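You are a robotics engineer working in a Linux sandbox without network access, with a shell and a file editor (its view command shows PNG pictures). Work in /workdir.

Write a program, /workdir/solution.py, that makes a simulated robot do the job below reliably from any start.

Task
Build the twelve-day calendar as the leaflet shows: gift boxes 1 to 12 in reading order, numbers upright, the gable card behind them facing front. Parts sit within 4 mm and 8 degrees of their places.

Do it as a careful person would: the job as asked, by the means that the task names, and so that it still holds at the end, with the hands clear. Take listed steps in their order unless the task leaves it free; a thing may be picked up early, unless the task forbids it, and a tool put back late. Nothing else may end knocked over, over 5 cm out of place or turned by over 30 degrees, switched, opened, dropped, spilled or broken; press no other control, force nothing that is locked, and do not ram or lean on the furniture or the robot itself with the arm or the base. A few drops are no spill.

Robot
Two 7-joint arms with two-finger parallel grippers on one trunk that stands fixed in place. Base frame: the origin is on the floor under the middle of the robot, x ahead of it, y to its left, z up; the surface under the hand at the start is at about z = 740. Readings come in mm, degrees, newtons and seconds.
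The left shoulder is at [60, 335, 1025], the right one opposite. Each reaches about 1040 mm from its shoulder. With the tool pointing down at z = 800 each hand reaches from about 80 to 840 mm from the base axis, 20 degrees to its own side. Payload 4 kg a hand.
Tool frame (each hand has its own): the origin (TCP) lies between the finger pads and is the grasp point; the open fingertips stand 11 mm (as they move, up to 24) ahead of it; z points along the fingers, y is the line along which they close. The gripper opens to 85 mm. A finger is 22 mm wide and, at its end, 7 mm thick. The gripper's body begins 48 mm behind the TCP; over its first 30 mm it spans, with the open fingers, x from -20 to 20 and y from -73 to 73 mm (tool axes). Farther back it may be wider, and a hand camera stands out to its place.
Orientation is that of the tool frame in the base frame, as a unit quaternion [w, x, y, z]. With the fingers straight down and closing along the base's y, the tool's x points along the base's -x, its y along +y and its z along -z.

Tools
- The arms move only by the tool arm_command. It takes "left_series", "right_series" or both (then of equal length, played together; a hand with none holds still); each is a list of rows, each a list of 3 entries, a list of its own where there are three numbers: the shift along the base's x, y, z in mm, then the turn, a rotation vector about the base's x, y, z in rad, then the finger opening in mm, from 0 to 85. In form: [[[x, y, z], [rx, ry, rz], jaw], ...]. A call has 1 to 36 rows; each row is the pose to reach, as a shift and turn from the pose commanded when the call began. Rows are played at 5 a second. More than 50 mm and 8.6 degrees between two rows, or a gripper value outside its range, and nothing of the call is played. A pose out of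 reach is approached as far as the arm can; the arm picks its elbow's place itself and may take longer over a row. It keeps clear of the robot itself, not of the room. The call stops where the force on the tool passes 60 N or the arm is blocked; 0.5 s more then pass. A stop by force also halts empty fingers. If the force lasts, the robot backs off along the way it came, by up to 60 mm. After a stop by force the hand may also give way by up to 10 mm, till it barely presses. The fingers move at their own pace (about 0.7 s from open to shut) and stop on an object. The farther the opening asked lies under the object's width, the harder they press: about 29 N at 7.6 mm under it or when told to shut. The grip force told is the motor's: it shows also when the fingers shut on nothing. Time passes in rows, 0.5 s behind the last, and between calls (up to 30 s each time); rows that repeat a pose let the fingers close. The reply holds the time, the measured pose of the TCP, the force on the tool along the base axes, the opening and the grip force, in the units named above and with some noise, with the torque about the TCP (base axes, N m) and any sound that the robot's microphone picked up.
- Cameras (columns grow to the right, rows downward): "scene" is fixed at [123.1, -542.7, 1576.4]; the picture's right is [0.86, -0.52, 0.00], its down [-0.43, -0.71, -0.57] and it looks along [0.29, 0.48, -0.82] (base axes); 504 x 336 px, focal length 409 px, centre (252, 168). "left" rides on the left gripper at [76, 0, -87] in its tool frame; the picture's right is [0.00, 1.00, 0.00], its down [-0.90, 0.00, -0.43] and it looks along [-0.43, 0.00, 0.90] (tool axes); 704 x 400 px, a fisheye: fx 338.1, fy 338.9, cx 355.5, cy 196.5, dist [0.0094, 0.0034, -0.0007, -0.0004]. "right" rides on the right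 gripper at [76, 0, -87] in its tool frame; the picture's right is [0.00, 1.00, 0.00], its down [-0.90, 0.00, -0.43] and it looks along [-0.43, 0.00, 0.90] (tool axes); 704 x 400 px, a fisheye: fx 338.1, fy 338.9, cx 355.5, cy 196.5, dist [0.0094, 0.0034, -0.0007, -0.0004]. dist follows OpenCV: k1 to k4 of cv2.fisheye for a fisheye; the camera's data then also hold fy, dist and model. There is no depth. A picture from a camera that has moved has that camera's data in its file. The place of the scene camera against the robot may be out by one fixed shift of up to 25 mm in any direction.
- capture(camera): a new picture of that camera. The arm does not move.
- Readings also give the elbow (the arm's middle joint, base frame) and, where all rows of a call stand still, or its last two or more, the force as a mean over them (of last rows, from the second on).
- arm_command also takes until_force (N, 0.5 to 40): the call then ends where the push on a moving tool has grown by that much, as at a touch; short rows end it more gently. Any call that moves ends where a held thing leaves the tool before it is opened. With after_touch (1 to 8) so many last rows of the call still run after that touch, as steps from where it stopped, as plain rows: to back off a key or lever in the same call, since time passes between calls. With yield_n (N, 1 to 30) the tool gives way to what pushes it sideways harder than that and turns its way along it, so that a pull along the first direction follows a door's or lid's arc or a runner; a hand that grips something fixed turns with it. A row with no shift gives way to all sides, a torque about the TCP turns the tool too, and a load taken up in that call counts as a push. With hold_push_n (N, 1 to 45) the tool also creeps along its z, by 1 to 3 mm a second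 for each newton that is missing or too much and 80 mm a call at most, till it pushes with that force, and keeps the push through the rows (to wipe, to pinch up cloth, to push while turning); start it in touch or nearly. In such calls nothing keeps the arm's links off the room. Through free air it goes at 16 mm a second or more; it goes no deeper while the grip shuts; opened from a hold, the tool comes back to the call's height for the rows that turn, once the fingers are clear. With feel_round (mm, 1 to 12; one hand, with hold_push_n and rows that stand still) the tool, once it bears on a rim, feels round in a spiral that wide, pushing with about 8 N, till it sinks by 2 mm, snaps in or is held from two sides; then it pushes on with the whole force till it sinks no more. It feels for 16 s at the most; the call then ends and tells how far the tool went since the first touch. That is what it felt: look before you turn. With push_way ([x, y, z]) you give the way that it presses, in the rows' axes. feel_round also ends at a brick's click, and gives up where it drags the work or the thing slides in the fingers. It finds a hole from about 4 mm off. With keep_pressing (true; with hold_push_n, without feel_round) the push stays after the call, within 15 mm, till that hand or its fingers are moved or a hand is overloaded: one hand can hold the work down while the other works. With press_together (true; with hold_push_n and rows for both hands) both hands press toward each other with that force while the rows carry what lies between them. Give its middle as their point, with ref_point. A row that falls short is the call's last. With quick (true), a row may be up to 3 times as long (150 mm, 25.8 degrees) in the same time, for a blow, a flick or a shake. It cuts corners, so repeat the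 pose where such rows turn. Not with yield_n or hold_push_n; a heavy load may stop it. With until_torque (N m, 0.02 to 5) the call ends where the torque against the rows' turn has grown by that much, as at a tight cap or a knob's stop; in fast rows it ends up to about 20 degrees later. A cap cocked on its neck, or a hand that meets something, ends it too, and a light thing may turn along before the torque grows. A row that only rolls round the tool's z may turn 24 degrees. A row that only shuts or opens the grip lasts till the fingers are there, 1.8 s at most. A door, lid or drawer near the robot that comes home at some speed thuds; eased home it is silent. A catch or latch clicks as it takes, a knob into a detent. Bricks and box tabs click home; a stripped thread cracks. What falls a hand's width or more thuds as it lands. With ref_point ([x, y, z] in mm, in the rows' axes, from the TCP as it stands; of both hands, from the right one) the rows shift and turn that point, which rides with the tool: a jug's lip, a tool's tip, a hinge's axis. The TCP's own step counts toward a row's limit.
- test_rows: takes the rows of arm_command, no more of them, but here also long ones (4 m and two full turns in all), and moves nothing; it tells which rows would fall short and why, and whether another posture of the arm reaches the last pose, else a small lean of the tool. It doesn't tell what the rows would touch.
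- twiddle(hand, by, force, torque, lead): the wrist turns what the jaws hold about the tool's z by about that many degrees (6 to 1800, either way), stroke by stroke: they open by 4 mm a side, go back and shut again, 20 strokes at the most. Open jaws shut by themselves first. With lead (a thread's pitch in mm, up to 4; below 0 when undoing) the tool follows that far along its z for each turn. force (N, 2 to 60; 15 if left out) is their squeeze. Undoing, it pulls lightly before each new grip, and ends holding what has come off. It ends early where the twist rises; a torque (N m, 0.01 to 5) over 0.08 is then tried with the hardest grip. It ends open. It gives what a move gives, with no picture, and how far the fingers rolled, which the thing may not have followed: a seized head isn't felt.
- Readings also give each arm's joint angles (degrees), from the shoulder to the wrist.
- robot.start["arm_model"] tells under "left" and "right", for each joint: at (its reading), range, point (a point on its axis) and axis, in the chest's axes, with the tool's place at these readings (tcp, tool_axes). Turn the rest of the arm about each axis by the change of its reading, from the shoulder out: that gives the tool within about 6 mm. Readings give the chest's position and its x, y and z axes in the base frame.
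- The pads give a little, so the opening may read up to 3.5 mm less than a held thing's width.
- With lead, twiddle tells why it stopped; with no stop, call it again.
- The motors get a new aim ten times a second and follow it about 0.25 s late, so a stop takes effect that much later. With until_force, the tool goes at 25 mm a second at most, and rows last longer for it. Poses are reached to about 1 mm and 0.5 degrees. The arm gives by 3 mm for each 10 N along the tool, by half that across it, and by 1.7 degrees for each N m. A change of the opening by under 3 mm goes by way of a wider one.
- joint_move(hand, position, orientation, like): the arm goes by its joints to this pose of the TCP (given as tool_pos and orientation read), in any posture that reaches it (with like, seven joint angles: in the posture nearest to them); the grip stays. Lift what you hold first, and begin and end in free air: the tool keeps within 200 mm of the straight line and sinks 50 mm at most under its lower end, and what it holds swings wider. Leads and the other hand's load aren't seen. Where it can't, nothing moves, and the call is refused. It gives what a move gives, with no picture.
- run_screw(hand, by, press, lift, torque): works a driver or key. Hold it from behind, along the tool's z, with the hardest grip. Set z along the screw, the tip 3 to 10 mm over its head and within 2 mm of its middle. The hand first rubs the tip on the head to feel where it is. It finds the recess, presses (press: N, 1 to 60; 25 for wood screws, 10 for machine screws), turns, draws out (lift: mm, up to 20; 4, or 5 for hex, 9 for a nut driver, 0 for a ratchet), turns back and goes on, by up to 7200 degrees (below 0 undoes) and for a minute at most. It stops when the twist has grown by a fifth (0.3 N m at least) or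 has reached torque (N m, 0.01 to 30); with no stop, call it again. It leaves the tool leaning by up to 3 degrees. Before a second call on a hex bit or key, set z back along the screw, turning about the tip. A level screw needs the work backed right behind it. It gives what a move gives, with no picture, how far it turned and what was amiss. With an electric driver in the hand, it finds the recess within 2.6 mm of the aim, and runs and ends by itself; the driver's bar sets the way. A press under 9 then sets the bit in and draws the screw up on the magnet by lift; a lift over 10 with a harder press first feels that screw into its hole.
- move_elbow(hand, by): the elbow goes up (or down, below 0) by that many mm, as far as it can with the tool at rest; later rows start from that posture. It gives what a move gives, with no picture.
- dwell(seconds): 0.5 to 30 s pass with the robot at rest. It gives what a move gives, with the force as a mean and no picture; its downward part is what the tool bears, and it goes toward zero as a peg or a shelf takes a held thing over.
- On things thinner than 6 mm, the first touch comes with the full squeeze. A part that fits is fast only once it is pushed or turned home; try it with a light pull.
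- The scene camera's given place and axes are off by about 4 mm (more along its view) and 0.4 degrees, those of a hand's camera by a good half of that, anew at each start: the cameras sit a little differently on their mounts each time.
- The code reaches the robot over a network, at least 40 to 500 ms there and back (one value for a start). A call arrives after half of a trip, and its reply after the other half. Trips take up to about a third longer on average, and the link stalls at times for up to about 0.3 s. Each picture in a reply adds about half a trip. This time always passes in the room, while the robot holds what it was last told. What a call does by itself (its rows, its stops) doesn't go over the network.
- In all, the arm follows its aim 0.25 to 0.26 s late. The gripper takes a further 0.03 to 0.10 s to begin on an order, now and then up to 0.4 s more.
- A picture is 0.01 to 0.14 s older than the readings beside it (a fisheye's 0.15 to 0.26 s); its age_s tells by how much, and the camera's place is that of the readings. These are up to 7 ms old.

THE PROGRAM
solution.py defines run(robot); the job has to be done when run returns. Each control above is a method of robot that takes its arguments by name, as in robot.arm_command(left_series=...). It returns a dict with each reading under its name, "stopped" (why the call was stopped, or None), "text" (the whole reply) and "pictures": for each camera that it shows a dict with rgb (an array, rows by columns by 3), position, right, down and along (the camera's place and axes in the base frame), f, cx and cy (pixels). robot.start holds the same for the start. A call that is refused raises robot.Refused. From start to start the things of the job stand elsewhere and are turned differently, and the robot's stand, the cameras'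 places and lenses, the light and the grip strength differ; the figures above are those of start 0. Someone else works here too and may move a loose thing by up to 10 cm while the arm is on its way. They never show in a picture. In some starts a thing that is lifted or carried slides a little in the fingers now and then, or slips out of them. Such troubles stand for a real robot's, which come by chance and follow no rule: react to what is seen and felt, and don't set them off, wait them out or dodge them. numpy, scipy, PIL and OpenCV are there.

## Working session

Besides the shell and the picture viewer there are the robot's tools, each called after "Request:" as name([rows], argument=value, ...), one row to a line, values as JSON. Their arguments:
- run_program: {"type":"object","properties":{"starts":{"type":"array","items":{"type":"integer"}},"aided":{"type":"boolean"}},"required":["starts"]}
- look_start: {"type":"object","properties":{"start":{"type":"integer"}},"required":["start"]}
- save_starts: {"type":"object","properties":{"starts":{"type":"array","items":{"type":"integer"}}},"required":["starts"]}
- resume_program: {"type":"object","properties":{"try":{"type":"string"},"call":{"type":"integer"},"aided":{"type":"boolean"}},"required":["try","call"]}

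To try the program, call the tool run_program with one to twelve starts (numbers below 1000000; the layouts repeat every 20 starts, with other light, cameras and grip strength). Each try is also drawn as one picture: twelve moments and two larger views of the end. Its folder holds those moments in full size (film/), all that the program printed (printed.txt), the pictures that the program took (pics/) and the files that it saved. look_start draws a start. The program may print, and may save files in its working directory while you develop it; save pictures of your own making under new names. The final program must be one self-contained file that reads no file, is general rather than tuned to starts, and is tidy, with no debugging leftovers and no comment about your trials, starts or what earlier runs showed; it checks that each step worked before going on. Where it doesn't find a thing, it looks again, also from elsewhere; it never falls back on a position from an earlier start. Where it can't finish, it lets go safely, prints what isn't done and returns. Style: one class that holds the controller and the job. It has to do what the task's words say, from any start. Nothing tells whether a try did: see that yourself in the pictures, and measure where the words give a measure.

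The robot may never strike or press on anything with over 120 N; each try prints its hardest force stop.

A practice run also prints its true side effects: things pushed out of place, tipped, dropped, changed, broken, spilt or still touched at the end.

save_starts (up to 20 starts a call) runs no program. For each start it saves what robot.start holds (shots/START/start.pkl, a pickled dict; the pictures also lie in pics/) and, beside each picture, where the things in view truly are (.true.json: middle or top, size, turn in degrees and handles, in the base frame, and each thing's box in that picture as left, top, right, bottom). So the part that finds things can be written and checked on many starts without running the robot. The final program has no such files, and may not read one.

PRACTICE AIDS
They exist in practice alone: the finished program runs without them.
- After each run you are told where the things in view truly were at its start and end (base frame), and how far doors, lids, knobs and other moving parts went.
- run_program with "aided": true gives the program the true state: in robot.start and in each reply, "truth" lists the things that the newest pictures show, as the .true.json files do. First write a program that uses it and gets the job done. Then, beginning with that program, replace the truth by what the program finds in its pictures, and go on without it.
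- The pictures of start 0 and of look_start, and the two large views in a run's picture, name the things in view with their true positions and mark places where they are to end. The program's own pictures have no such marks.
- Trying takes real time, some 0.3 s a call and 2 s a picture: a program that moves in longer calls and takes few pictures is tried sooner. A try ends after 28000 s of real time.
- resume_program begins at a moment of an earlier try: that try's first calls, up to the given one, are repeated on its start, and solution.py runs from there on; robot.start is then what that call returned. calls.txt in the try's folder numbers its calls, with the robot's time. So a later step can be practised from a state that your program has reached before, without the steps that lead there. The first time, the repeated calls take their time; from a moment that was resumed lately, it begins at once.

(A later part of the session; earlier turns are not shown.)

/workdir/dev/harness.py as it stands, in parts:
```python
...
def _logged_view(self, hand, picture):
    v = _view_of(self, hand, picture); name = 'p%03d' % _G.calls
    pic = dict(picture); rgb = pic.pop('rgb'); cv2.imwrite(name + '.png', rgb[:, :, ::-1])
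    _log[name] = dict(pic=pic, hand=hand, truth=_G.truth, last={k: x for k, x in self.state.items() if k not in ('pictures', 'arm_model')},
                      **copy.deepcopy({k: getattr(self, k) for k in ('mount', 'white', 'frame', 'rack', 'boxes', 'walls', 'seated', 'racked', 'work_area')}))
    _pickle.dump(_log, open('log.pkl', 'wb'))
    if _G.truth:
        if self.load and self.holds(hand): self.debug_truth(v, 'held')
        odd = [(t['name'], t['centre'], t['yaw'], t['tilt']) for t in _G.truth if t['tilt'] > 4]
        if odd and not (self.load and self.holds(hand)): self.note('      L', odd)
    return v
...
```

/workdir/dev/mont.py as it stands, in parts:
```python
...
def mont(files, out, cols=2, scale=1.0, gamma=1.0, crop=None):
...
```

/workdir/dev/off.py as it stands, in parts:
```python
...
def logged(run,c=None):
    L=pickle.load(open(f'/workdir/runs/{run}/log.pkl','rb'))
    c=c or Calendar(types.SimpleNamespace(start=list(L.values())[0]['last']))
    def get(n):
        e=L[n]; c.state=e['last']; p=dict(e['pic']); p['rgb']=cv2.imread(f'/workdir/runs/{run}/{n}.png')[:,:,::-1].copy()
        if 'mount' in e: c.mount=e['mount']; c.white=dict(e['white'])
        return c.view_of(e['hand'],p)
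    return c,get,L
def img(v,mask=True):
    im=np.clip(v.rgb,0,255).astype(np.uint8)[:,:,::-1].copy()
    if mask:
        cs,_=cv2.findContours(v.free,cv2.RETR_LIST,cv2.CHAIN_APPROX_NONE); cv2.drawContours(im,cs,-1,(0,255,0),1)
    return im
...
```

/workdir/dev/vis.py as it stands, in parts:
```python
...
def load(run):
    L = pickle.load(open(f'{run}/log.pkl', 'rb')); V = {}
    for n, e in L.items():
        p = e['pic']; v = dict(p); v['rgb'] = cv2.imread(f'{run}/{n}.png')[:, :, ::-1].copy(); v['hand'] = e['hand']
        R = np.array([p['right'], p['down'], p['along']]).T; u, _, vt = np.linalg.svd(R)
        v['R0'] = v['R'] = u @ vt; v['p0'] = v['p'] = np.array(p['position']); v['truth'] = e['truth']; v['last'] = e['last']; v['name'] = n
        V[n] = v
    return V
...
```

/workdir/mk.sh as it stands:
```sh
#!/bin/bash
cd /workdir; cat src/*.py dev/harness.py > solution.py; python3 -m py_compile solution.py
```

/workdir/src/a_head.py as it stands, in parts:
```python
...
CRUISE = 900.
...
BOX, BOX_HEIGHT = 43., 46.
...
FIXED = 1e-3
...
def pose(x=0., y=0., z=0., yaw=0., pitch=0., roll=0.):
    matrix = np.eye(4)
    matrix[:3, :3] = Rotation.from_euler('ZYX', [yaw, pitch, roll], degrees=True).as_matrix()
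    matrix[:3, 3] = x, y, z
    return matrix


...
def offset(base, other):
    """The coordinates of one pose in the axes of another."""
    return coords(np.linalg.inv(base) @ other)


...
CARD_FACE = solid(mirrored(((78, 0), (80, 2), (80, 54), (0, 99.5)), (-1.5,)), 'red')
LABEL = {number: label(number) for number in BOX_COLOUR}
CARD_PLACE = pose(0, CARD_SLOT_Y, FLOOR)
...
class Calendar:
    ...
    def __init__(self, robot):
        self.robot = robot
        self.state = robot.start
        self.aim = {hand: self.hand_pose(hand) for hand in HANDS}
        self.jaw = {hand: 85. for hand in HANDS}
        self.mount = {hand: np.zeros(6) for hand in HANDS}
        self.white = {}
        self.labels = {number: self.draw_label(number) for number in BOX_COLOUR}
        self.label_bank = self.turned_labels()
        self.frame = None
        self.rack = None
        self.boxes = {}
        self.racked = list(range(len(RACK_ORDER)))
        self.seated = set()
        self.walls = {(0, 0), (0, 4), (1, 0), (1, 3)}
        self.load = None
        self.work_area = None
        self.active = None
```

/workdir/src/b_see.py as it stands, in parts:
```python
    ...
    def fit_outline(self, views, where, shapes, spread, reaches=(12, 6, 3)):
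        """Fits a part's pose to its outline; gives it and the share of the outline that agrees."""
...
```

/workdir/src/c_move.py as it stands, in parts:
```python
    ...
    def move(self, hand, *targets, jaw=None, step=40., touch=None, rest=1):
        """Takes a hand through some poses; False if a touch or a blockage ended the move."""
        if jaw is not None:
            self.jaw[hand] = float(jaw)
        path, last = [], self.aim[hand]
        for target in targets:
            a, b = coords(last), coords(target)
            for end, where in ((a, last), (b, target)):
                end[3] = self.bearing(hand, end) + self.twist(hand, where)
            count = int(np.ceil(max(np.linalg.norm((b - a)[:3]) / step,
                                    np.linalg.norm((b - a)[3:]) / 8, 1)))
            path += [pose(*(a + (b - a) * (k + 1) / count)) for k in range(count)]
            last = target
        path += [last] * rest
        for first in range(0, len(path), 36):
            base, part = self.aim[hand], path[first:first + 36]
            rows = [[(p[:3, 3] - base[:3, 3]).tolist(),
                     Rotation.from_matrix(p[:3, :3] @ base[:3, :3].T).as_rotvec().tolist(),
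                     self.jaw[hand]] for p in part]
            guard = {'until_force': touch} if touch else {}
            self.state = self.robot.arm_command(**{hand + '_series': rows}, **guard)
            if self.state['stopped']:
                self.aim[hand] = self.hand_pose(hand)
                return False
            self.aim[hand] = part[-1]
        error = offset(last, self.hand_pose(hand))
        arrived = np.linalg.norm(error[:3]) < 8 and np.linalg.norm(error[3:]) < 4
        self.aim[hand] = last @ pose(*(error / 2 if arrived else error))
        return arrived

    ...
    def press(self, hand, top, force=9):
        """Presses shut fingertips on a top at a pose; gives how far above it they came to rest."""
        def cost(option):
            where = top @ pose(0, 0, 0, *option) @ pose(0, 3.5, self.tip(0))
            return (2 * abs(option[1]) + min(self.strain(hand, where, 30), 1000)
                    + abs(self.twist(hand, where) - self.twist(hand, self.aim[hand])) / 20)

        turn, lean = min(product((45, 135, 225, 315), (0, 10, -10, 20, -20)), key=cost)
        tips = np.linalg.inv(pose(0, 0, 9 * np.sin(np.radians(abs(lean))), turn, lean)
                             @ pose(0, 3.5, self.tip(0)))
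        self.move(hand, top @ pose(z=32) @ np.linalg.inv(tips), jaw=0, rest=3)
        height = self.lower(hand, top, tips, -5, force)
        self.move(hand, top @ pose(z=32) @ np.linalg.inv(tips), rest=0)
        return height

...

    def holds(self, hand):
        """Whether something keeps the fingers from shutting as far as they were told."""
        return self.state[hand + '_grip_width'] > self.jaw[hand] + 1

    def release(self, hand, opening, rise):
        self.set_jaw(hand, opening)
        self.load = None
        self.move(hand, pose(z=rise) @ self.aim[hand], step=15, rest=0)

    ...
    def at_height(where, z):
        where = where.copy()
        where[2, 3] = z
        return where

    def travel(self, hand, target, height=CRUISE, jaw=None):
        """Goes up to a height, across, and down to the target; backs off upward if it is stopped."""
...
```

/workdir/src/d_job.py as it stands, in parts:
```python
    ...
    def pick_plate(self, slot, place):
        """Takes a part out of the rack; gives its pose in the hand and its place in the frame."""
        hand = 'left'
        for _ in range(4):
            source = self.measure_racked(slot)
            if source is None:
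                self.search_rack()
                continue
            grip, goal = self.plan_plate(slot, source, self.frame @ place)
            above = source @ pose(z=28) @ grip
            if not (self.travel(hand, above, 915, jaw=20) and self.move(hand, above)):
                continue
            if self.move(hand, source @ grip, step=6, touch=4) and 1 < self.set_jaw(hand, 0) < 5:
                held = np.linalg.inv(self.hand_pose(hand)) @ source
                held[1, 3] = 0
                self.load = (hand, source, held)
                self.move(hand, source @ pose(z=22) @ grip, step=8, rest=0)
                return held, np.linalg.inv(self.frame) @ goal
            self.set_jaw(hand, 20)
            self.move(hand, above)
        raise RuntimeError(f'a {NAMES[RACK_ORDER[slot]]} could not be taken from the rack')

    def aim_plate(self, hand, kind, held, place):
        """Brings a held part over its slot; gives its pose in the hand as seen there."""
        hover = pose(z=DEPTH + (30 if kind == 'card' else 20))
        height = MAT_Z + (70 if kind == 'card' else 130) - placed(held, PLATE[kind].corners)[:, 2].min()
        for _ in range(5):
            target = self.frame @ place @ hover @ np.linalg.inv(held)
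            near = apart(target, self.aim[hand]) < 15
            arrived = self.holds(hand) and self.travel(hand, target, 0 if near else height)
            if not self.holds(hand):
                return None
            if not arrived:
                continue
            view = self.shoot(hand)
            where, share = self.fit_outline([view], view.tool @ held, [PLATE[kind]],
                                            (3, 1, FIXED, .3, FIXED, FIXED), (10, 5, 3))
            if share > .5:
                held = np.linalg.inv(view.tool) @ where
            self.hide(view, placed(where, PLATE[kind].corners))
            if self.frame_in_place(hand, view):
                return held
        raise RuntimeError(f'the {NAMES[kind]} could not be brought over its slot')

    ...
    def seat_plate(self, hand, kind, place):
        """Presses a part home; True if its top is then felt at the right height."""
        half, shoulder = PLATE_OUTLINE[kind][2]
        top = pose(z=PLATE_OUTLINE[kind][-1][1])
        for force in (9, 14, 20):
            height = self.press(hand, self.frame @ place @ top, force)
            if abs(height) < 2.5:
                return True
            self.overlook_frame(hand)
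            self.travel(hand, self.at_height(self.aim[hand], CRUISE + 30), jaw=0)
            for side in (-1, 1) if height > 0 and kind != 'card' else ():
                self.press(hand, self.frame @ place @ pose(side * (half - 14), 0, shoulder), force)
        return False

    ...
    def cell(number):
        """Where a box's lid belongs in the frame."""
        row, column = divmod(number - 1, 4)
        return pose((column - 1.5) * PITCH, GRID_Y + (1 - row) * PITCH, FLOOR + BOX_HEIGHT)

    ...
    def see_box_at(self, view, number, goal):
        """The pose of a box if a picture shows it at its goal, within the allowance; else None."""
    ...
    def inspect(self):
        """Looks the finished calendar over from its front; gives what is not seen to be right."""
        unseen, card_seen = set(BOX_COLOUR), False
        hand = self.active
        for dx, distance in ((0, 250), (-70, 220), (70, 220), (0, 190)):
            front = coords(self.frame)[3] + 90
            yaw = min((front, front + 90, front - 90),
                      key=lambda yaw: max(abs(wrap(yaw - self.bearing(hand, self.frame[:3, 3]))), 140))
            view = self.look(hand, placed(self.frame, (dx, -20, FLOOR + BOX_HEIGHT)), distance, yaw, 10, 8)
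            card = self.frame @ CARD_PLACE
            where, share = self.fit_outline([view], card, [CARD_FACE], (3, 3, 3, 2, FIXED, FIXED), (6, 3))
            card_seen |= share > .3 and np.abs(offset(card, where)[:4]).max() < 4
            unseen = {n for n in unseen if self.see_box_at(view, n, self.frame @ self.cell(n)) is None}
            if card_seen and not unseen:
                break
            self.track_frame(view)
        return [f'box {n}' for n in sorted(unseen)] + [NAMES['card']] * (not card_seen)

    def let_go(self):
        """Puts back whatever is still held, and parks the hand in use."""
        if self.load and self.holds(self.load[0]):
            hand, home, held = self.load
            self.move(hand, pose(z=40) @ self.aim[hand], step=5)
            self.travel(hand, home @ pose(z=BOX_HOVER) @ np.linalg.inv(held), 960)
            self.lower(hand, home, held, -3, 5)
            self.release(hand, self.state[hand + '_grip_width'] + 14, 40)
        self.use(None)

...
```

```bash
cd /workdir; python3 - <<'E'
import re
p='src/c_move.py'; s=open(p).read()
a=s.index("    def holds(self"); b=s.index("    def release")
s=s[:a]+s[b:]
s=s.replace('''            if self.state['stopped']:
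''','''            if self.load and self.state[self.load.hand + '_grip_width'] < self.load.least_width:
                self.load = None
            if self.state['stopped']:
''')
s=s.replace("        self.move(hand, top @ pose(z=32) @ np.linalg.inv(tips), jaw=0, rest=3)\n","        above = top @ pose(z=32) @ np.linalg.inv(tips)\n        self.travel(hand, above, self.aim[hand][2, 3], jaw=0)\n").replace("        self.move(hand, top @ pose(z=32) @ np.linalg.inv(tips), rest=0)\n","        self.move(hand, above, rest=0)\n")
open(p,'w').write(s)
p='src/d_job.py'; s=open(p).read()
s=s.replace("            self.travel(hand, self.at_height(self.aim[hand], CRUISE + 30), jaw=0)\n","")
s=s.replace("""                self.load = (hand, source, held)
                self.move(hand, source @ pose(z=22)""","""                self.load = SimpleNamespace(hand=hand, home=source, held=held, least_width=1)
                self.move(hand, source @ pose(z=22)""")
s=s.replace("            self.load = (hand, source, held)\n","            self.load = SimpleNamespace(hand=hand, home=source, held=held, least_width=BOX - 6)\n")
s=s.replace("""        if self.load and self.holds(self.load[0]):
            hand, home, held = self.load
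""","""        if self.load:
            hand, home, held = self.load.hand, self.load.home, self.load.held
""")
s=s.replace("self.holds(hand)","self.load")
s=s.replace("[CARD_FACE], (3, 3, 3, 2, FIXED, FIXED), (6, 3))","[CARD_GABLE], (3, 1, 3, 1, FIXED, FIXED), (6, 3))").replace("card_seen |= share > .3","card_seen |= share > .5")
open(p,'w').write(s)
p='src/a_head.py'; s=open(p).read()
s=s.replace("LABEL = {","CARD_GABLE = SimpleNamespace(edges=np.array([[(-78, -1.5, 55.1), (0, -1.5, 99.5)],\n                                             [(0, -1.5, 99.5), (78, -1.5, 55.1)]]), material='red')\nLABEL = {")
open(p,'w').write(s)
p='dev/harness.py'; s=open(p).read()
s=s.replace("self.load and self.holds(hand)","self.load")
open(p,'w').write(s)
E
./mk.sh; cat > dev/t16.py <<'E'
from off import *
ims=[]
for run in sys.argv[1:]:
    c,get,L=logged(run); n=list(L)[-1]; v=get(n); c.frame=L[n]['frame']
    card=c.frame@CARD_PLACE
    w,sh=c.fit_outline([v], card, [CARD_GABLE], (3, 1, 3, 1, FIXED, FIXED), (6, 3)); print(run,offset(card,w),sh)
    print([ (None if (w:=c.see_box_at(v,k,c.frame@c.cell(k))) is None else offset(c.frame@c.cell(k),w)[[0,1,3]].round(1).tolist()) for k in range(1,13)])
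    ims.append(img(v,False))
mont(ims,'/workdir/view/m.png',3,.66)
E
cd dev; python3 t16.py 011_start6 011_start9 011_start11; sed -i 's/Calendar.note=.*//' t9.py; python3 t9.py 0 20
```

```text
011_start6 [ 0.26 -0.63 -0.62  0.06  0.    0.  ] 0.6538461538461539
[None, [1.6, -0.1, -0.9], [-1.4, -1.0, -0.1], [-0.2, -1.3, 0.3], [0.1, -0.4, 0.2], [-0.8, 0.9, 0.8], [-0.1, -0.4, -1.6], [0.7, 0.7, 0.2], [0.5, 0.4, -0.1], [-1.0, 0.0, 0.4], [1.0, -1.9, 0.7], [0.7, -0.5, 1.3]]
011_start9 [ 1.2   0.2   0.39 -0.02  0.    0.  ] 1.0
[[-0.2, 0.9, 0.7], [1.6, -0.1, 1.3], [1.1, 1.2, 0.2], [-0.7, -1.3, 0.6], [-0.9, 0.7, 0.4], [1.6, -0.9, 0.1], [0.8, -0.6, -0.4], [1.8, 1.5, -1.1], [-0.8, -1.1, -1.2], [0.6, -0.0, 0.6], [-0.9, 1.5, 0.9], [-0.6, 0.3, -0.2]]
011_start11 [ 0.5  -0.38 -0.42  0.05  0.    0.  ] 0.8301886792452831
[None, None, [0.8, 0.2, -0.2], [0.4, -1.8, -0.6], [2.2, -1.6, -0.1], [2.1, 0.1, 0.7], [1.2, -0.3, -1.9], [1.7, -1.0, 0.5], [0.6, -0.7, -0.0], [1.7, -0.3, -1.0], [0.7, -0.7, 0.4], [2.3, -1.8, 0.4]]
0 [521.0, -61.0] -89.0 miss [2, 3, 5, 9, 10] [7. 4. 1.] r0 r0 r0 r0 r0 r0 r0 r0 r0 ? r0 r0 1s 0s
1 [636.0, 125.0] -89.0 miss [] [3. 2. 2.] r>l0 l14 l0 l14 l0 l0 r14 r0 l0 l0 l0 l14 1s 1s
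2 [623.0, 76.0] -90.0 miss [7, 8] [1. 3. 1.] r>l0 l14 l0 r0 l0 l0 r0 r0 r0 r0 r0 r0 1s 1s
3 [561.0, -53.0] 103.0 miss [] [3. 3. 2.] r0 r0 r0 r0 r0 r0 r0 r0 r0 r0 r0 r0 1s 0s
4 [532.0, 9.0] 164.0 miss [3, 5] [333. 289.  59.] r0 r0 r0 r0 r0 r0 r0 r0 r0 r0 r0 r0 1s 0s
5 [583.0, -14.0] -89.0 miss [] [3. 2. 1.] r0 r0 r0 r0 r0 r0 r0 r0 r0 r0 r0 r0 1s 0s
6 [577.0, 68.0] -92.0 miss [] [6. 3. 2.] r14 r0 r0 r0 r0 r0 r0 r0 r0 r0 r0 r0 1s 0s
7 [577.0, -85.0] -88.0 miss [] [3. 3. 1.] r0 r0 r0 r0 r0 r0 r0 r0 r0 r0 r0 r0 1s 0s
8 [622.0, 21.0] -89.0 miss [] [5. 5. 1.] r14 r14 r0 r0 r0 r0 r0 r0 r0 r0 r0 r0 1s 0s
9 [564.0, 58.0] 2.0 miss [] [3. 3. 1.] r0 r0 r0 r14 r0 r0 r0 r0 r0 r0 r0 r0 1s 0s
10 [550.0, -69.0] 0.0 miss [] [3. 4. 2.] r0 r0 r0 r0 r0 r0 r0 r0 r0 r0 r0 r0 1s 0s
11 [487.0, -54.0] -85.0 miss [3, 5, 6] [2. 4. 1.] r0 r0 r0 r0 r0 r0 r0 r0 r0 r0 r0 r0 1s 0s
12 [582.0, 73.0] -92.0 miss [5] [7. 7. 1.] r14 r-14 r0 r0 l0 l0 r0 r0 r0 r0 r0 r0 1s 0s
13 [480.0, 28.0] -92.0 miss [9] [2. 2. 1.] r0 r0 r0 r0 r0 r0 r0 r0 r0 r0 r0 r0 1s 0s
14 [536.0, 38.0] -99.0 miss [5] [3. 4. 1.] r0 r0 r0 r0 r0 r0 r0 r0 r0 r0 r0 r0 1s 0s
15 [559.0, 123.0] -2.0 miss [5] [2. 3. 2.] r0 r0 l0 l0 l0 l0 r0 r14 r0 r0 r0 r0 1s 0s
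16 [631.0, 7.0] 80.0 miss [] [4. 2. 1.] r0 r0 r0 r0 r0 r0 r0 r14 r0 r0 r14 r14 1s 0s
17 [527.0, 160.0] 165.0 miss [10] [2. 5. 5.] l0 l0 l0 l0 l0 l0 r0 r0 l0 ? l0 l0 1s 0s
18 [536.0, 11.0] -171.0 miss [] [2. 2. 2.] r0 r0 r0 r0 r0 r0 r0 r0 r0 r0 r0 r0 1s 0s
19 [531.0, -20.0] -90.0 miss [] [5. 7. 1.] r0 r0 r0 r0 r0 r0 r0 r0 r0 r0 r0 r0 1s 0s
```

Request:
run_program(starts=[12,13,14,15,16,17,18,19,0,1,2,3], aided=true)

```text
start 12: the program ran to its end; ended at 621 s after 345 calls; force stops 0; side effects: none; picture: runs/013_start12/film.png
truly, at the start (base frame, mm): calendar frame middle [582.0, 73.0, 764.0], turned -92.0 degrees; long divider middle [573.0, 328.0, 773.0], turned -92.0 degrees; long divider middle [623.0, 327.0, 773.0], turned -92.0 degrees; short divider middle [423.0, 332.0, 773.0], turned -92.0 degrees; short divider middle [473.0, 331.0, 773.0], turned -92.0 degrees; short divider middle [523.0, 330.0, 773.0], turned -92.0 degrees; gable card middle [673.0, 325.0, 812.0], turned -92.0 degrees; gift box middle [648.0, -184.0, 769.0], turned -97.0 degrees; gift box middle [473.0, -251.0, 769.0], turned 11.0 degrees; gift box middle [406.0, -9.0, 769.0], turned -12.0 degrees; gift box middle [568.0, -182.0, 769.0], turned -93.0 degrees; gift box middle [405.0, -122.0, 769.0], turned -88.0 degrees; gift box middle [471.0, -82.0, 769.0], turned -178.0 degrees; gift box middle [646.0, -264.0, 769.0], turned -179.0 degrees; gift box middle [566.0, -262.0, 769.0], turned -95.0 degrees; gift box middle [488.0, -180.0, 769.0], turned -90.0 degrees
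truly, at the end (base frame, mm): calendar frame middle [583.0, 73.0, 764.0], turned -91.0 degrees; long divider middle [601.0, 72.0, 767.0], turned -91.0 degrees; long divider middle [552.0, 73.0, 767.0], turned -91.0 degrees; short divider middle [576.0, 24.0, 767.0], turned 179.0 degrees; short divider middle [577.0, 73.0, 767.0], turned 179.0 degrees; short divider middle [577.0, 121.0, 767.0], turned 179.0 degrees; gable card middle [660.0, 72.0, 806.0], turned -91.0 degrees; gift box middle [628.0, 146.0, 775.0], turned -91.0 degrees; gift box middle [626.0, 97.0, 775.0], turned -91.0 degrees; gift box middle [626.0, 48.0, 775.0], turned -91.0 degrees; gift box middle [626.0, -1.0, 775.0], turned -90.0 degrees; gift box middle [579.0, 145.0, 775.0], turned -91.0 degrees; gift box middle [577.0, 97.0, 775.0], turned -90.0 degrees; gift box middle [578.0, 48.0, 775.0], turned -91.0 degrees; gift box middle [574.0, 0.0, 775.0], turned -91.0 degrees; gift box middle [529.0, 148.0, 775.0], turned -91.0 degrees
The calendar is built.

start 13: the program ran to its end; ended at 612 s after 345 calls; force stops 0; side effects: none; picture: runs/013_start13/film.png
truly, at the start (base frame, mm): calendar frame middle [480.0, 28.0, 764.0], turned -92.0 degrees; long divider middle [471.0, 284.0, 773.0], turned -92.0 degrees; long divider middle [521.0, 282.0, 773.0], turned -92.0 degrees; short divider middle [321.0, 288.0, 773.0], turned -92.0 degrees; short divider middle [371.0, 286.0, 773.0], turned -92.0 degrees; short divider middle [421.0, 285.0, 773.0], turned -92.0 degrees; gable card middle [571.0, 281.0, 812.0], turned -92.0 degrees; gift box middle [538.0, -243.0, 769.0], turned 10.0 degrees; gift box middle [385.0, -304.0, 769.0], turned -92.0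 degrees; gift box middle [290.0, -98.0, 769.0], turned -68.0 degrees; gift box middle [467.0, -226.0, 769.0], turned -93.0 degrees; gift box middle [304.0, -167.0, 769.0], turned -88.0 degrees; gift box middle [389.0, -144.0, 769.0], turned -94.0 degrees; gift box middle [545.0, -309.0, 769.0], turned -179.0 degrees; gift box middle [465.0, -306.0, 769.0], turned -95.0 degrees; gift box middle [367.0, -236.0, 769.0], turned -71.0 degrees
truly, at the end (base frame, mm): calendar frame middle [477.0, 28.0, 764.0], turned -91.0 degrees; long divider middle [495.0, 27.0, 767.0], turned -91.0 degrees; long divider middle [447.0, 28.0, 767.0], turned -91.0 degrees; short divider middle [470.0, -21.0, 767.0], turned 179.0 degrees; short divider middle [471.0, 28.0, 767.0], turned 179.0 degrees; short divider middle [471.0, 77.0, 767.0], turned 179.0 degrees; gable card middle [554.0, 27.0, 806.0], turned -91.0 degrees; gift box middle [520.0, 102.0, 775.0], turned -91.0 degrees; gift box middle [518.0, 52.0, 775.0], turned -91.0 degrees; gift box middle [519.0, 2.0, 775.0], turned -91.0 degrees; gift box middle [519.0, -46.0, 775.0], turned -91.0 degrees; gift box middle [472.0, 102.0, 775.0], turned -91.0 degrees; gift box middle [471.0, 52.0, 775.0], turned -91.0 degrees; gift box middle [469.0, 3.0, 775.0], turned -91.0 degrees; gift box middle [469.0, -45.0, 775.0], turned -92.0 degrees; gift box middle [422.0, 100.0, 775.0], turned -91.0 degrees
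The calendar is built.

start 14: the program ran to its end; ended at 575 s after 333 calls; force stops 0; side effects: none; picture: runs/013_start14/film.png
truly, at the start (base frame, mm): calendar frame middle [536.0, 38.0, 764.0], turned -99.0 degrees; long divider middle [525.0, 271.0, 773.0], turned -91.0 degrees; long divider middle [575.0, 271.0, 773.0], turned -91.0 degrees; short divider middle [375.0, 273.0, 773.0], turned -91.0 degrees; short divider middle [425.0, 273.0, 773.0], turned -91.0 degrees; short divider middle [475.0, 272.0, 773.0], turned -91.0 degrees; gable card middle [625.0, 270.0, 812.0], turned -91.0 degrees; gift box middle [596.0, -237.0, 769.0], turned 5.0 degrees; gift box middle [448.0, -318.0, 769.0], turned -91.0 degrees; gift box middle [360.0, -71.0, 769.0], turned 34.0 degrees; gift box middle [529.0, -239.0, 769.0], turned -92.0 degrees; gift box middle [352.0, -173.0, 769.0], turned -72.0 degrees; gift box middle [450.0, -158.0, 769.0], turned -93.0 degrees; gift box middle [608.0, -320.0, 769.0], turned -178.0 degrees; gift box middle [528.0, -319.0, 769.0], turned -94.0 degrees; gift box middle [449.0, -238.0, 769.0], turned -89.0 degrees
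truly, at the end (base frame, mm): calendar frame middle [535.0, 38.0, 764.0], turned -99.0 degrees; long divider middle [553.0, 35.0, 767.0], turned -99.0 degrees; long divider middle [504.0, 43.0, 767.0], turned -99.0 degrees; short divider middle [521.0, -9.0, 767.0], turned 171.0 degrees; short divider middle [529.0, 39.0, 767.0], turned 171.0 degrees; short divider middle [536.0, 87.0, 767.0], turned 171.0 degrees; gable card middle [611.0, 26.0, 806.0], turned -99.0 degrees; gift box middle [589.0, 103.0, 775.0], turned -100.0 degrees; gift box middle [581.0, 56.0, 775.0], turned -99.0 degrees; gift box middle [573.0, 7.0, 775.0], turned -99.0 degrees; gift box middle [564.0, -41.0, 775.0], turned -99.0 degrees; gift box middle [540.0, 111.0, 775.0], turned -99.0 degrees; gift box middle [533.0, 63.0, 775.0], turned -97.0 degrees; gift box middle [524.0, 15.0, 775.0], turned -100.0 degrees; gift box middle [516.0, -33.0, 775.0], turned -102.0 degrees; gift box middle [493.0, 121.0, 775.0], turned -99.0 degrees
The calendar is built.

start 15: the program ran to its end; ended at 652 s after 336 calls; force stops 0; side effects: none; picture: runs/013_start15/film.png
truly, at the start (base frame, mm): calendar frame middle [559.0, 123.0, 764.0], turned -2.0 degrees; long divider middle [501.0, 355.0, 773.0], turned -90.0 degrees; long divider middle [551.0, 355.0, 773.0], turned -90.0 degrees; short divider middle [351.0, 356.0, 773.0], turned -90.0 degrees; short divider middle [401.0, 356.0, 773.0], turned -90.0 degrees; short divider middle [451.0, 356.0, 773.0], turned -90.0 degrees; gable card middle [601.0, 355.0, 812.0], turned -90.0 degrees; gift box middle [590.0, -155.0, 769.0], turned -95.0 degrees; gift box middle [430.0, -234.0, 769.0], turned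 -90.0 degrees; gift box middle [345.0, 41.0, 769.0], turned 5.0 degrees; gift box middle [510.0, -155.0, 769.0], turned -91.0 degrees; gift box middle [327.0, -84.0, 769.0], turned 46.0 degrees; gift box middle [436.0, -86.0, 769.0], turned 102.0 degrees; gift box middle [590.0, -235.0, 769.0], turned -177.0 degrees; gift box middle [516.0, -224.0, 769.0], turned -177.0 degrees; gift box middle [430.0, -154.0, 769.0], turned -88.0 degrees
truly, at the end (base frame, mm): calendar frame middle [560.0, 127.0, 764.0], turned -2.0 degrees; long divider middle [561.0, 145.0, 767.0], turned 178.0 degrees; long divider middle [559.0, 96.0, 767.0], turned 178.0 degrees; short divider middle [609.0, 118.0, 767.0], turned -92.0 degrees; short divider middle [560.0, 120.0, 767.0], turned -92.0 degrees; short divider middle [511.0, 122.0, 767.0], turned -92.0 degrees; gable card middle [564.0, 204.0, 806.0], turned -2.0 degrees; gift box middle [489.0, 173.0, 775.0], turned -2.0 degrees; gift box middle [536.0, 171.0, 775.0], turned -2.0 degrees; gift box middle [587.0, 169.0, 775.0], turned -2.0 degrees; gift box middle [637.0, 167.0, 775.0], turned -3.0 degrees; gift box middle [487.0, 123.0, 775.0], turned -3.0 degrees; gift box middle [535.0, 122.0, 775.0], turned -2.0 degrees; gift box middle [585.0, 120.0, 775.0], turned -3.0 degrees; gift box middle [633.0, 117.0, 775.0], turned -3.0 degrees; gift box middle [486.0, 74.0, 775.0], turned -2.0 degrees
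The calendar is built.

start 16: the program ran to its end; ended at 715 s after 350 calls; force stops 0; side effects: none; picture: runs/013_start16/film.png
truly, at the start (base frame, mm): calendar frame middle [631.0, 7.0, 764.0], turned 80.0 degrees; long divider middle [607.0, 251.0, 773.0], turned -91.0 degrees; long divider middle [657.0, 250.0, 773.0], turned -91.0 degrees; short divider middle [457.0, 253.0, 773.0], turned -91.0 degrees; short divider middle [507.0, 253.0, 773.0], turned -91.0 degrees; short divider middle [557.0, 252.0, 773.0], turned -91.0 degrees; gable card middle [707.0, 250.0, 812.0], turned -91.0 degrees; gift box middle [689.0, -260.0, 769.0], turned -96.0 degrees; gift box middle [528.0, -338.0, 769.0], turned -91.0 degrees; gift box middle [440.0, -45.0, 769.0], turned 49.0 degrees; gift box middle [602.0, -253.0, 769.0], turned 83.0 degrees; gift box middle [445.0, -201.0, 769.0], turned -87.0 degrees; gift box middle [521.0, -161.0, 769.0], turned -69.0 degrees; gift box middle [688.0, -340.0, 769.0], turned -178.0 degrees; gift box middle [607.0, -352.0, 769.0], turned 179.0 degrees; gift box middle [529.0, -258.0, 769.0], turned -89.0 degrees
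truly, at the end (base frame, mm): calendar frame middle [630.0, 7.0, 764.0], turned 80.0 degrees; long divider middle [612.0, 10.0, 767.0], turned -100.0 degrees; long divider middle [660.0, 1.0, 767.0], turned -100.0 degrees; short divider middle [645.0, 54.0, 767.0], turned 170.0 degrees; short divider middle [636.0, 6.0, 767.0], turned 170.0 degrees; short divider middle [628.0, -42.0, 767.0], turned 170.0 degrees; gable card middle [555.0, 19.0, 806.0], turned 80.0 degrees; gift box middle [576.0, -57.0, 775.0], turned 81.0 degrees; gift box middle [584.0, -9.0, 775.0], turned 80.0 degrees; gift box middle [592.0, 39.0, 775.0], turned 80.0 degrees; gift box middle [602.0, 87.0, 775.0], turned 80.0 degrees; gift box middle [624.0, -66.0, 775.0], turned 80.0 degrees; gift box middle [632.0, -17.0, 775.0], turned 79.0 degrees; gift box middle [642.0, 30.0, 775.0], turned 80.0 degrees; gift box middle [649.0, 79.0, 775.0], turned 81.0 degrees; gift box middle [672.0, -75.0, 775.0], turned 79.0 degrees
The calendar is built.

start 17: the program ran to its end; ended at 659 s after 331 calls; force stops 0; side effects: none; picture: runs/013_start17/film.png
truly, at the start (base frame, mm): calendar frame middle [527.0, 160.0, 764.0], turned 165.0 degrees; long divider middle [500.0, 394.0, 773.0], turned -89.0 degrees; long divider middle [550.0, 395.0, 773.0], turned -89.0 degrees; short divider middle [350.0, 390.0, 773.0], turned -89.0 degrees; short divider middle [400.0, 391.0, 773.0], turned -89.0 degrees; short divider middle [450.0, 393.0, 773.0], turned -89.0 degrees; gable card middle [600.0, 396.0, 812.0], turned -89.0 degrees; gift box middle [601.0, -114.0, 769.0], turned -94.0 degrees; gift box middle [443.0, -198.0, 769.0], turned -89.0 degrees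; gift box middle [334.0, 14.0, 769.0], turned 118.0 degrees; gift box middle [505.0, -132.0, 769.0], turned 24.0 degrees; gift box middle [355.0, -65.0, 769.0], turned -85.0 degrees; gift box middle [440.0, -38.0, 769.0], turned -91.0 degrees; gift box middle [603.0, -194.0, 769.0], turned -176.0 degrees; gift box middle [523.0, -196.0, 769.0], turned -92.0 degrees; gift box middle [433.0, -136.0, 769.0], turned 75.0 degrees
truly, at the end (base frame, mm): calendar frame middle [527.0, 158.0, 764.0], turned 165.0 degrees; long divider middle [522.0, 140.0, 767.0], turned 166.0 degrees; long divider middle [534.0, 187.0, 767.0], turned 165.0 degrees; short divider middle [481.0, 176.0, 767.0], turned -105.0 degrees; short divider middle [529.0, 164.0, 767.0], turned -105.0 degrees; short divider middle [576.0, 152.0, 767.0], turned -105.0 degrees; gable card middle [507.0, 84.0, 806.0], turned 165.0 degrees; gift box middle [588.0, 98.0, 775.0], turned 165.0 degrees; gift box middle [540.0, 111.0, 775.0], turned 165.0 degrees; gift box middle [493.0, 121.0, 775.0], turned 166.0 degrees; gift box middle [445.0, 135.0, 775.0], turned 166.0 degrees; gift box middle [600.0, 145.0, 775.0], turned 165.0 degrees; gift box middle [553.0, 158.0, 775.0], turned 166.0 degrees; gift box middle [504.0, 170.0, 775.0], turned 166.0 degrees; gift box middle [457.0, 182.0, 775.0], turned 166.0 degrees; gift box middle [612.0, 191.0, 775.0], turned 166.0 degrees
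The calendar is built.

start 18: the program ran to its end; ended at 400 s after 178 calls; force stops 0; side effects: none; picture: runs/013_start18/film.png
truly, at the start (base frame, mm): calendar frame middle [536.0, 11.0, 764.0], turned -171.0 degrees; long divider middle [504.0, 234.0, 773.0], turned -89.0 degrees; long divider middle [553.0, 236.0, 773.0], turned -89.0 degrees; short divider middle [354.0, 231.0, 773.0], turned -89.0 degrees; short divider middle [404.0, 232.0, 773.0], turned -89.0 degrees; short divider middle [454.0, 233.0, 773.0], turned -89.0 degrees; gable card middle [603.0, 237.0, 812.0], turned -89.0 degrees; gift box middle [605.0, -273.0, 769.0], turned -94.0 degrees; gift box middle [447.0, -357.0, 769.0], turned -89.0 degrees; gift box middle [366.0, -155.0, 769.0], turned 89.0 degrees; gift box middle [535.0, -262.0, 769.0], turned -55.0 degrees; gift box middle [359.0, -224.0, 769.0], turned -85.0 degrees; gift box middle [444.0, -197.0, 769.0], turned -91.0 degrees; gift box middle [607.0, -353.0, 769.0], turned -176.0 degrees; gift box middle [527.0, -355.0, 769.0], turned -92.0 degrees; gift box middle [445.0, -277.0, 769.0], turned -87.0 degrees
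truly, at the end (base frame, mm): calendar frame middle [540.0, 12.0, 764.0], turned -171.0 degrees; long divider middle [543.0, -6.0, 767.0], turned -171.0 degrees; long divider middle [535.0, 42.0, 767.0], turned -171.0 degrees; short divider middle [491.0, 9.0, 767.0], turned -81.0 degrees; short divider middle [539.0, 18.0, 767.0], turned -81.0 degrees; short divider middle [588.0, 25.0, 767.0], turned -81.0 degrees; gable card middle [604.0, 237.0, 812.0], turned -89.0 degrees; gift box middle [621.0, -17.0, 775.0], turned -171.0 degrees; gift box middle [447.0, -358.0, 769.0], turned -89.0 degrees; gift box middle [366.0, -155.0, 769.0], turned 89.0 degrees; gift box middle [535.0, -262.0, 769.0], turned -55.0 degrees; gift box middle [359.0, -224.0, 769.0], turned -85.0 degrees; gift box middle [444.0, -197.0, 769.0], turned -91.0 degrees; gift box middle [607.0, -353.0, 769.0], turned -176.0 degrees; gift box middle [527.0, -355.0, 769.0], turned -92.0 degrees; gift box middle [446.0, -277.0, 769.0], turned -87.0 degrees
Stopped: box 2 does not go into its place. Not done: box 2, box 3, box 4, box 5, box 6, box 7, box 8, box 9, box 10, box 11, box 12, gable card

start 19: the program ran to its end; ended at 662 s after 339 calls; force stops 0; side effects: none; picture: runs/013_start19/film.png
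truly, at the start (base frame, mm): calendar frame middle [531.0, -20.0, 764.0], turned -90.0 degrees; long divider middle [517.0, 235.0, 773.0], turned -90.0 degrees; long divider middle [567.0, 235.0, 773.0], turned -90.0 degrees; short divider middle [367.0, 237.0, 773.0], turned -90.0 degrees; short divider middle [417.0, 236.0, 773.0], turned -90.0 degrees; short divider middle [467.0, 236.0, 773.0], turned -90.0 degrees; gable card middle [617.0, 235.0, 812.0], turned -90.0 degrees; gift box middle [602.0, -275.0, 769.0], turned -95.0 degrees; gift box middle [442.0, -354.0, 769.0], turned -90.0 degrees; gift box middle [348.0, -154.0, 769.0], turned 17.0 degrees; gift box middle [522.0, -275.0, 769.0], turned -91.0 degrees; gift box middle [358.0, -218.0, 769.0], turned -86.0 degrees; gift box middle [423.0, -185.0, 769.0], turned -22.0 degrees; gift box middle [584.0, -344.0, 769.0], turned -4.0 degrees; gift box middle [522.0, -355.0, 769.0], turned -93.0 degrees; gift box middle [442.0, -274.0, 769.0], turned -88.0 degrees
truly, at the end (base frame, mm): calendar frame middle [530.0, -22.0, 764.0], turned -91.0 degrees; long divider middle [549.0, -22.0, 767.0], turned -91.0 degrees; long divider middle [500.0, -22.0, 767.0], turned -91.0 degrees; short divider middle [524.0, -71.0, 767.0], turned 179.0 degrees; short divider middle [525.0, -22.0, 767.0], turned 179.0 degrees; short divider middle [525.0, 27.0, 767.0], turned 179.0 degrees; gable card middle [607.0, -24.0, 806.0], turned -91.0 degrees; gift box middle [573.0, 52.0, 775.0], turned -91.0 degrees; gift box middle [573.0, 2.0, 775.0], turned -90.0 degrees; gift box middle [573.0, -47.0, 775.0], turned -90.0 degrees; gift box middle [574.0, -95.0, 775.0], turned -91.0 degrees; gift box middle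 [524.0, 51.0, 775.0], turned -90.0 degrees; gift box middle [525.0, 2.0, 775.0], turned -88.0 degrees; gift box middle [524.0, -47.0, 775.0], turned -88.0 degrees; gift box middle [524.0, -96.0, 775.0], turned -91.0 degrees; gift box middle [477.0, 51.0, 775.0], turned -90.0 degrees
The calendar is built.

start 0: the program ran to its end; ended at 631 s after 331 calls; force stops 0; side effects: none; picture: runs/013_start0/film.png
truly, at the start (base frame, mm): calendar frame middle [521.0, -61.0, 764.0], turned -89.0 degrees; long divider middle [500.0, 194.0, 773.0], turned -89.0 degrees; long divider middle [550.0, 195.0, 773.0], turned -89.0 degrees; short divider middle [350.0, 191.0, 773.0], turned -89.0 degrees; short divider middle [400.0, 192.0, 773.0], turned -89.0 degrees; short divider middle [450.0, 193.0, 773.0], turned -89.0 degrees; gable card middle [600.0, 195.0, 812.0], turned -89.0 degrees; gift box middle [599.0, -315.0, 769.0], turned -94.0 degrees; gift box middle [440.0, -397.0, 769.0], turned -89.0 degrees; gift box middle [367.0, -113.0, 769.0], turned 91.0 degrees; gift box middle [519.0, -316.0, 769.0], turned -90.0 degrees; gift box middle [353.0, -264.0, 769.0], turned -85.0 degrees; gift box middle [438.0, -237.0, 769.0], turned -91.0 degrees; gift box middle [600.0, -395.0, 769.0], turned -176.0 degrees; gift box middle [520.0, -396.0, 769.0], turned -92.0 degrees; gift box middle [439.0, -317.0, 769.0], turned -87.0 degrees
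truly, at the end (base frame, mm): calendar frame middle [521.0, -58.0, 764.0], turned -89.0 degrees; long divider middle [540.0, -58.0, 767.0], turned -89.0 degrees; long divider middle [490.0, -59.0, 767.0], turned -89.0 degrees; short divider middle [516.0, -107.0, 767.0], turned 1.0 degrees; short divider middle [515.0, -58.0, 767.0], turned -179.0 degrees; short divider middle [514.0, -9.0, 767.0], turned -178.0 degrees; gable card middle [598.0, -57.0, 806.0], turned -89.0 degrees; gift box middle [561.0, 16.0, 775.0], turned -89.0 degrees; gift box middle [564.0, -33.0, 775.0], turned -88.0 degrees; gift box middle [566.0, -81.0, 775.0], turned -89.0 degrees; gift box middle [566.0, -130.0, 775.0], turned -88.0 degrees; gift box middle [513.0, 14.0, 775.0], turned -88.0 degrees; gift box middle [514.0, -34.0, 775.0], turned -89.0 degrees; gift box middle [516.0, -83.0, 775.0], turned -91.0 degrees; gift box middle [517.0, -131.0, 775.0], turned -87.0 degrees; gift box middle [465.0, 14.0, 775.0], turned -88.0 degrees
The calendar is built.

start 1: the program ran to its end; ended at 629 s after 359 calls; force stops 0; side effects: none; picture: runs/013_start1/film.png
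truly, at the start (base frame, mm): calendar frame middle [636.0, 125.0, 764.0], turned -89.0 degrees; long divider middle [615.0, 380.0, 773.0], turned -89.0 degrees; long divider middle [665.0, 381.0, 773.0], turned -89.0 degrees; short divider middle [465.0, 377.0, 773.0], turned -89.0 degrees; short divider middle [515.0, 378.0, 773.0], turned -89.0 degrees; short divider middle [565.0, 379.0, 773.0], turned -89.0 degrees; gable card middle [715.0, 382.0, 812.0], turned -89.0 degrees; gift box middle [727.0, -117.0, 769.0], turned 178.0 degrees; gift box middle [556.0, -211.0, 769.0], turned -89.0 degrees; gift box middle [466.0, 62.0, 769.0], turned 6.0 degrees; gift box middle [634.0, -130.0, 769.0], turned -90.0 degrees; gift box middle [485.0, -77.0, 769.0], turned 155.0 degrees; gift box middle [553.0, -51.0, 769.0], turned -91.0 degrees; gift box middle [716.0, -208.0, 769.0], turned -176.0 degrees; gift box middle [636.0, -210.0, 769.0], turned -92.0 degrees; gift box middle [554.0, -131.0, 769.0], turned -87.0 degrees
truly, at the end (base frame, mm): calendar frame middle [636.0, 126.0, 764.0], turned -89.0 degrees; long divider middle [655.0, 126.0, 767.0], turned -89.0 degrees; long divider middle [606.0, 125.0, 767.0], turned -89.0 degrees; short divider middle [632.0, 77.0, 767.0], turned -179.0 degrees; short divider middle [630.0, 125.0, 767.0], turned -179.0 degrees; short divider middle [629.0, 175.0, 767.0], turned -179.0 degrees; gable card middle [714.0, 128.0, 806.0], turned -89.0 degrees; gift box middle [679.0, 200.0, 775.0], turned -88.0 degrees; gift box middle [680.0, 150.0, 775.0], turned -89.0 degrees; gift box middle [681.0, 102.0, 775.0], turned -89.0 degrees; gift box middle [682.0, 53.0, 775.0], turned -89.0 degrees; gift box middle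 [628.0, 199.0, 775.0], turned -89.0 degrees; gift box middle [631.0, 150.0, 775.0], turned -89.0 degrees; gift box middle [631.0, 101.0, 775.0], turned -87.0 degrees; gift box middle [631.0, 52.0, 775.0], turned -89.0 degrees; gift box middle [580.0, 198.0, 775.0], turned -88.0 degrees
The calendar is built.

start 2: the program ran to its end; ended at 735 s after 368 calls; force stops 0; side effects: none; picture: runs/013_start2/film.png
truly, at the start (base frame, mm): calendar frame middle [623.0, 76.0, 764.0], turned -90.0 degrees; long divider middle [604.0, 331.0, 773.0], turned -90.0 degrees; long divider middle [654.0, 332.0, 773.0], turned -90.0 degrees; short divider middle [454.0, 330.0, 773.0], turned -90.0 degrees; short divider middle [504.0, 330.0, 773.0], turned -90.0 degrees; short divider middle [554.0, 331.0, 773.0], turned -90.0 degrees; gable card middle [704.0, 332.0, 812.0], turned -90.0 degrees; gift box middle [699.0, -178.0, 769.0], turned -95.0 degrees; gift box middle [541.0, -275.0, 769.0], turned -143.0 degrees; gift box middle [462.0, -6.0, 769.0], turned 62.0 degrees; gift box middle [619.0, -179.0, 769.0], turned -91.0 degrees; gift box middle [453.0, -125.0, 769.0], turned -86.0 degrees; gift box middle [538.0, -99.0, 769.0], turned -92.0 degrees; gift box middle [689.0, -256.0, 769.0], turned 24.0 degrees; gift box middle [619.0, -259.0, 769.0], turned -93.0 degrees; gift box middle [539.0, -179.0, 769.0], turned -88.0 degrees
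truly, at the end (base frame, mm): calendar frame middle [623.0, 76.0, 764.0], turned -89.0 degrees; long divider middle [642.0, 76.0, 767.0], turned -89.0 degrees; long divider middle [592.0, 75.0, 767.0], turned -89.0 degrees; short divider middle [618.0, 27.0, 767.0], turned -179.0 degrees; short divider middle [617.0, 76.0, 767.0], turned -179.0 degrees; short divider middle [616.0, 124.0, 767.0], turned -179.0 degrees; gable card middle [700.0, 77.0, 806.0], turned -89.0 degrees; gift box middle [664.0, 150.0, 775.0], turned -90.0 degrees; gift box middle [665.0, 101.0, 775.0], turned -89.0 degrees; gift box middle [666.0, 53.0, 775.0], turned -89.0 degrees; gift box middle [667.0, 3.0, 775.0], turned -89.0 degrees; gift box middle [615.0, 149.0, 775.0], turned -89.0 degrees; gift box middle [617.0, 100.0, 775.0], turned -89.0 degrees; gift box middle [617.0, 51.0, 775.0], turned -88.0 degrees; gift box middle [619.0, 1.0, 775.0], turned -89.0 degrees; gift box middle [566.0, 147.0, 775.0], turned -89.0 degrees
The calendar is built.

start 3: the program ran to its end; ended at 828 s after 356 calls; force stops 0; side effects: none; picture: runs/013_start3/film.png
truly, at the start (base frame, mm): calendar frame middle [561.0, -53.0, 764.0], turned 103.0 degrees; long divider middle [569.0, 189.0, 773.0], turned -93.0 degrees; long divider middle [619.0, 187.0, 773.0], turned -93.0 degrees; short divider middle [420.0, 196.0, 773.0], turned -93.0 degrees; short divider middle [470.0, 194.0, 773.0], turned -93.0 degrees; short divider middle [520.0, 191.0, 773.0], turned -93.0 degrees; gable card middle [669.0, 184.0, 812.0], turned -93.0 degrees; gift box middle [636.0, -325.0, 769.0], turned -98.0 degrees; gift box middle [472.0, -397.0, 769.0], turned -93.0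 degrees; gift box middle [400.0, -119.0, 769.0], turned 2.0 degrees; gift box middle [571.0, -313.0, 769.0], turned 1.0 degrees; gift box middle [394.0, -258.0, 769.0], turned -89.0 degrees; gift box middle [480.0, -237.0, 769.0], turned -95.0 degrees; gift box middle [632.0, -405.0, 769.0], turned -180.0 degrees; gift box middle [557.0, -382.0, 769.0], turned 132.0 degrees; gift box middle [479.0, -298.0, 769.0], turned 70.0 degrees
truly, at the end (base frame, mm): calendar frame middle [560.0, -56.0, 764.0], turned 103.0 degrees; long divider middle [542.0, -60.0, 767.0], turned -77.0 degrees; long divider middle [589.0, -49.0, 767.0], turned -77.0 degrees; short divider middle [554.0, -7.0, 767.0], turned -167.0 degrees; short divider middle [565.0, -54.0, 767.0], turned -167.0 degrees; short divider middle [576.0, -102.0, 767.0], turned -167.0 degrees; gable card middle [485.0, -74.0, 806.0], turned 103.0 degrees; gift box middle [534.0, -136.0, 775.0], turned 103.0 degrees; gift box middle [522.0, -88.0, 775.0], turned 103.0 degrees; gift box middle [513.0, -41.0, 775.0], turned 103.0 degrees; gift box middle [501.0, 5.0, 775.0], turned 102.0 degrees; gift box middle [582.0, -126.0, 775.0], turned 103.0 degrees; gift box middle [571.0, -78.0, 775.0], turned 103.0 degrees; gift box middle [560.0, -30.0, 775.0], turned 103.0 degrees; gift box middle [549.0, 18.0, 775.0], turned 102.0 degrees; gift box middle [630.0, -115.0, 775.0], turned 104.0 degrees
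The calendar is built.
```

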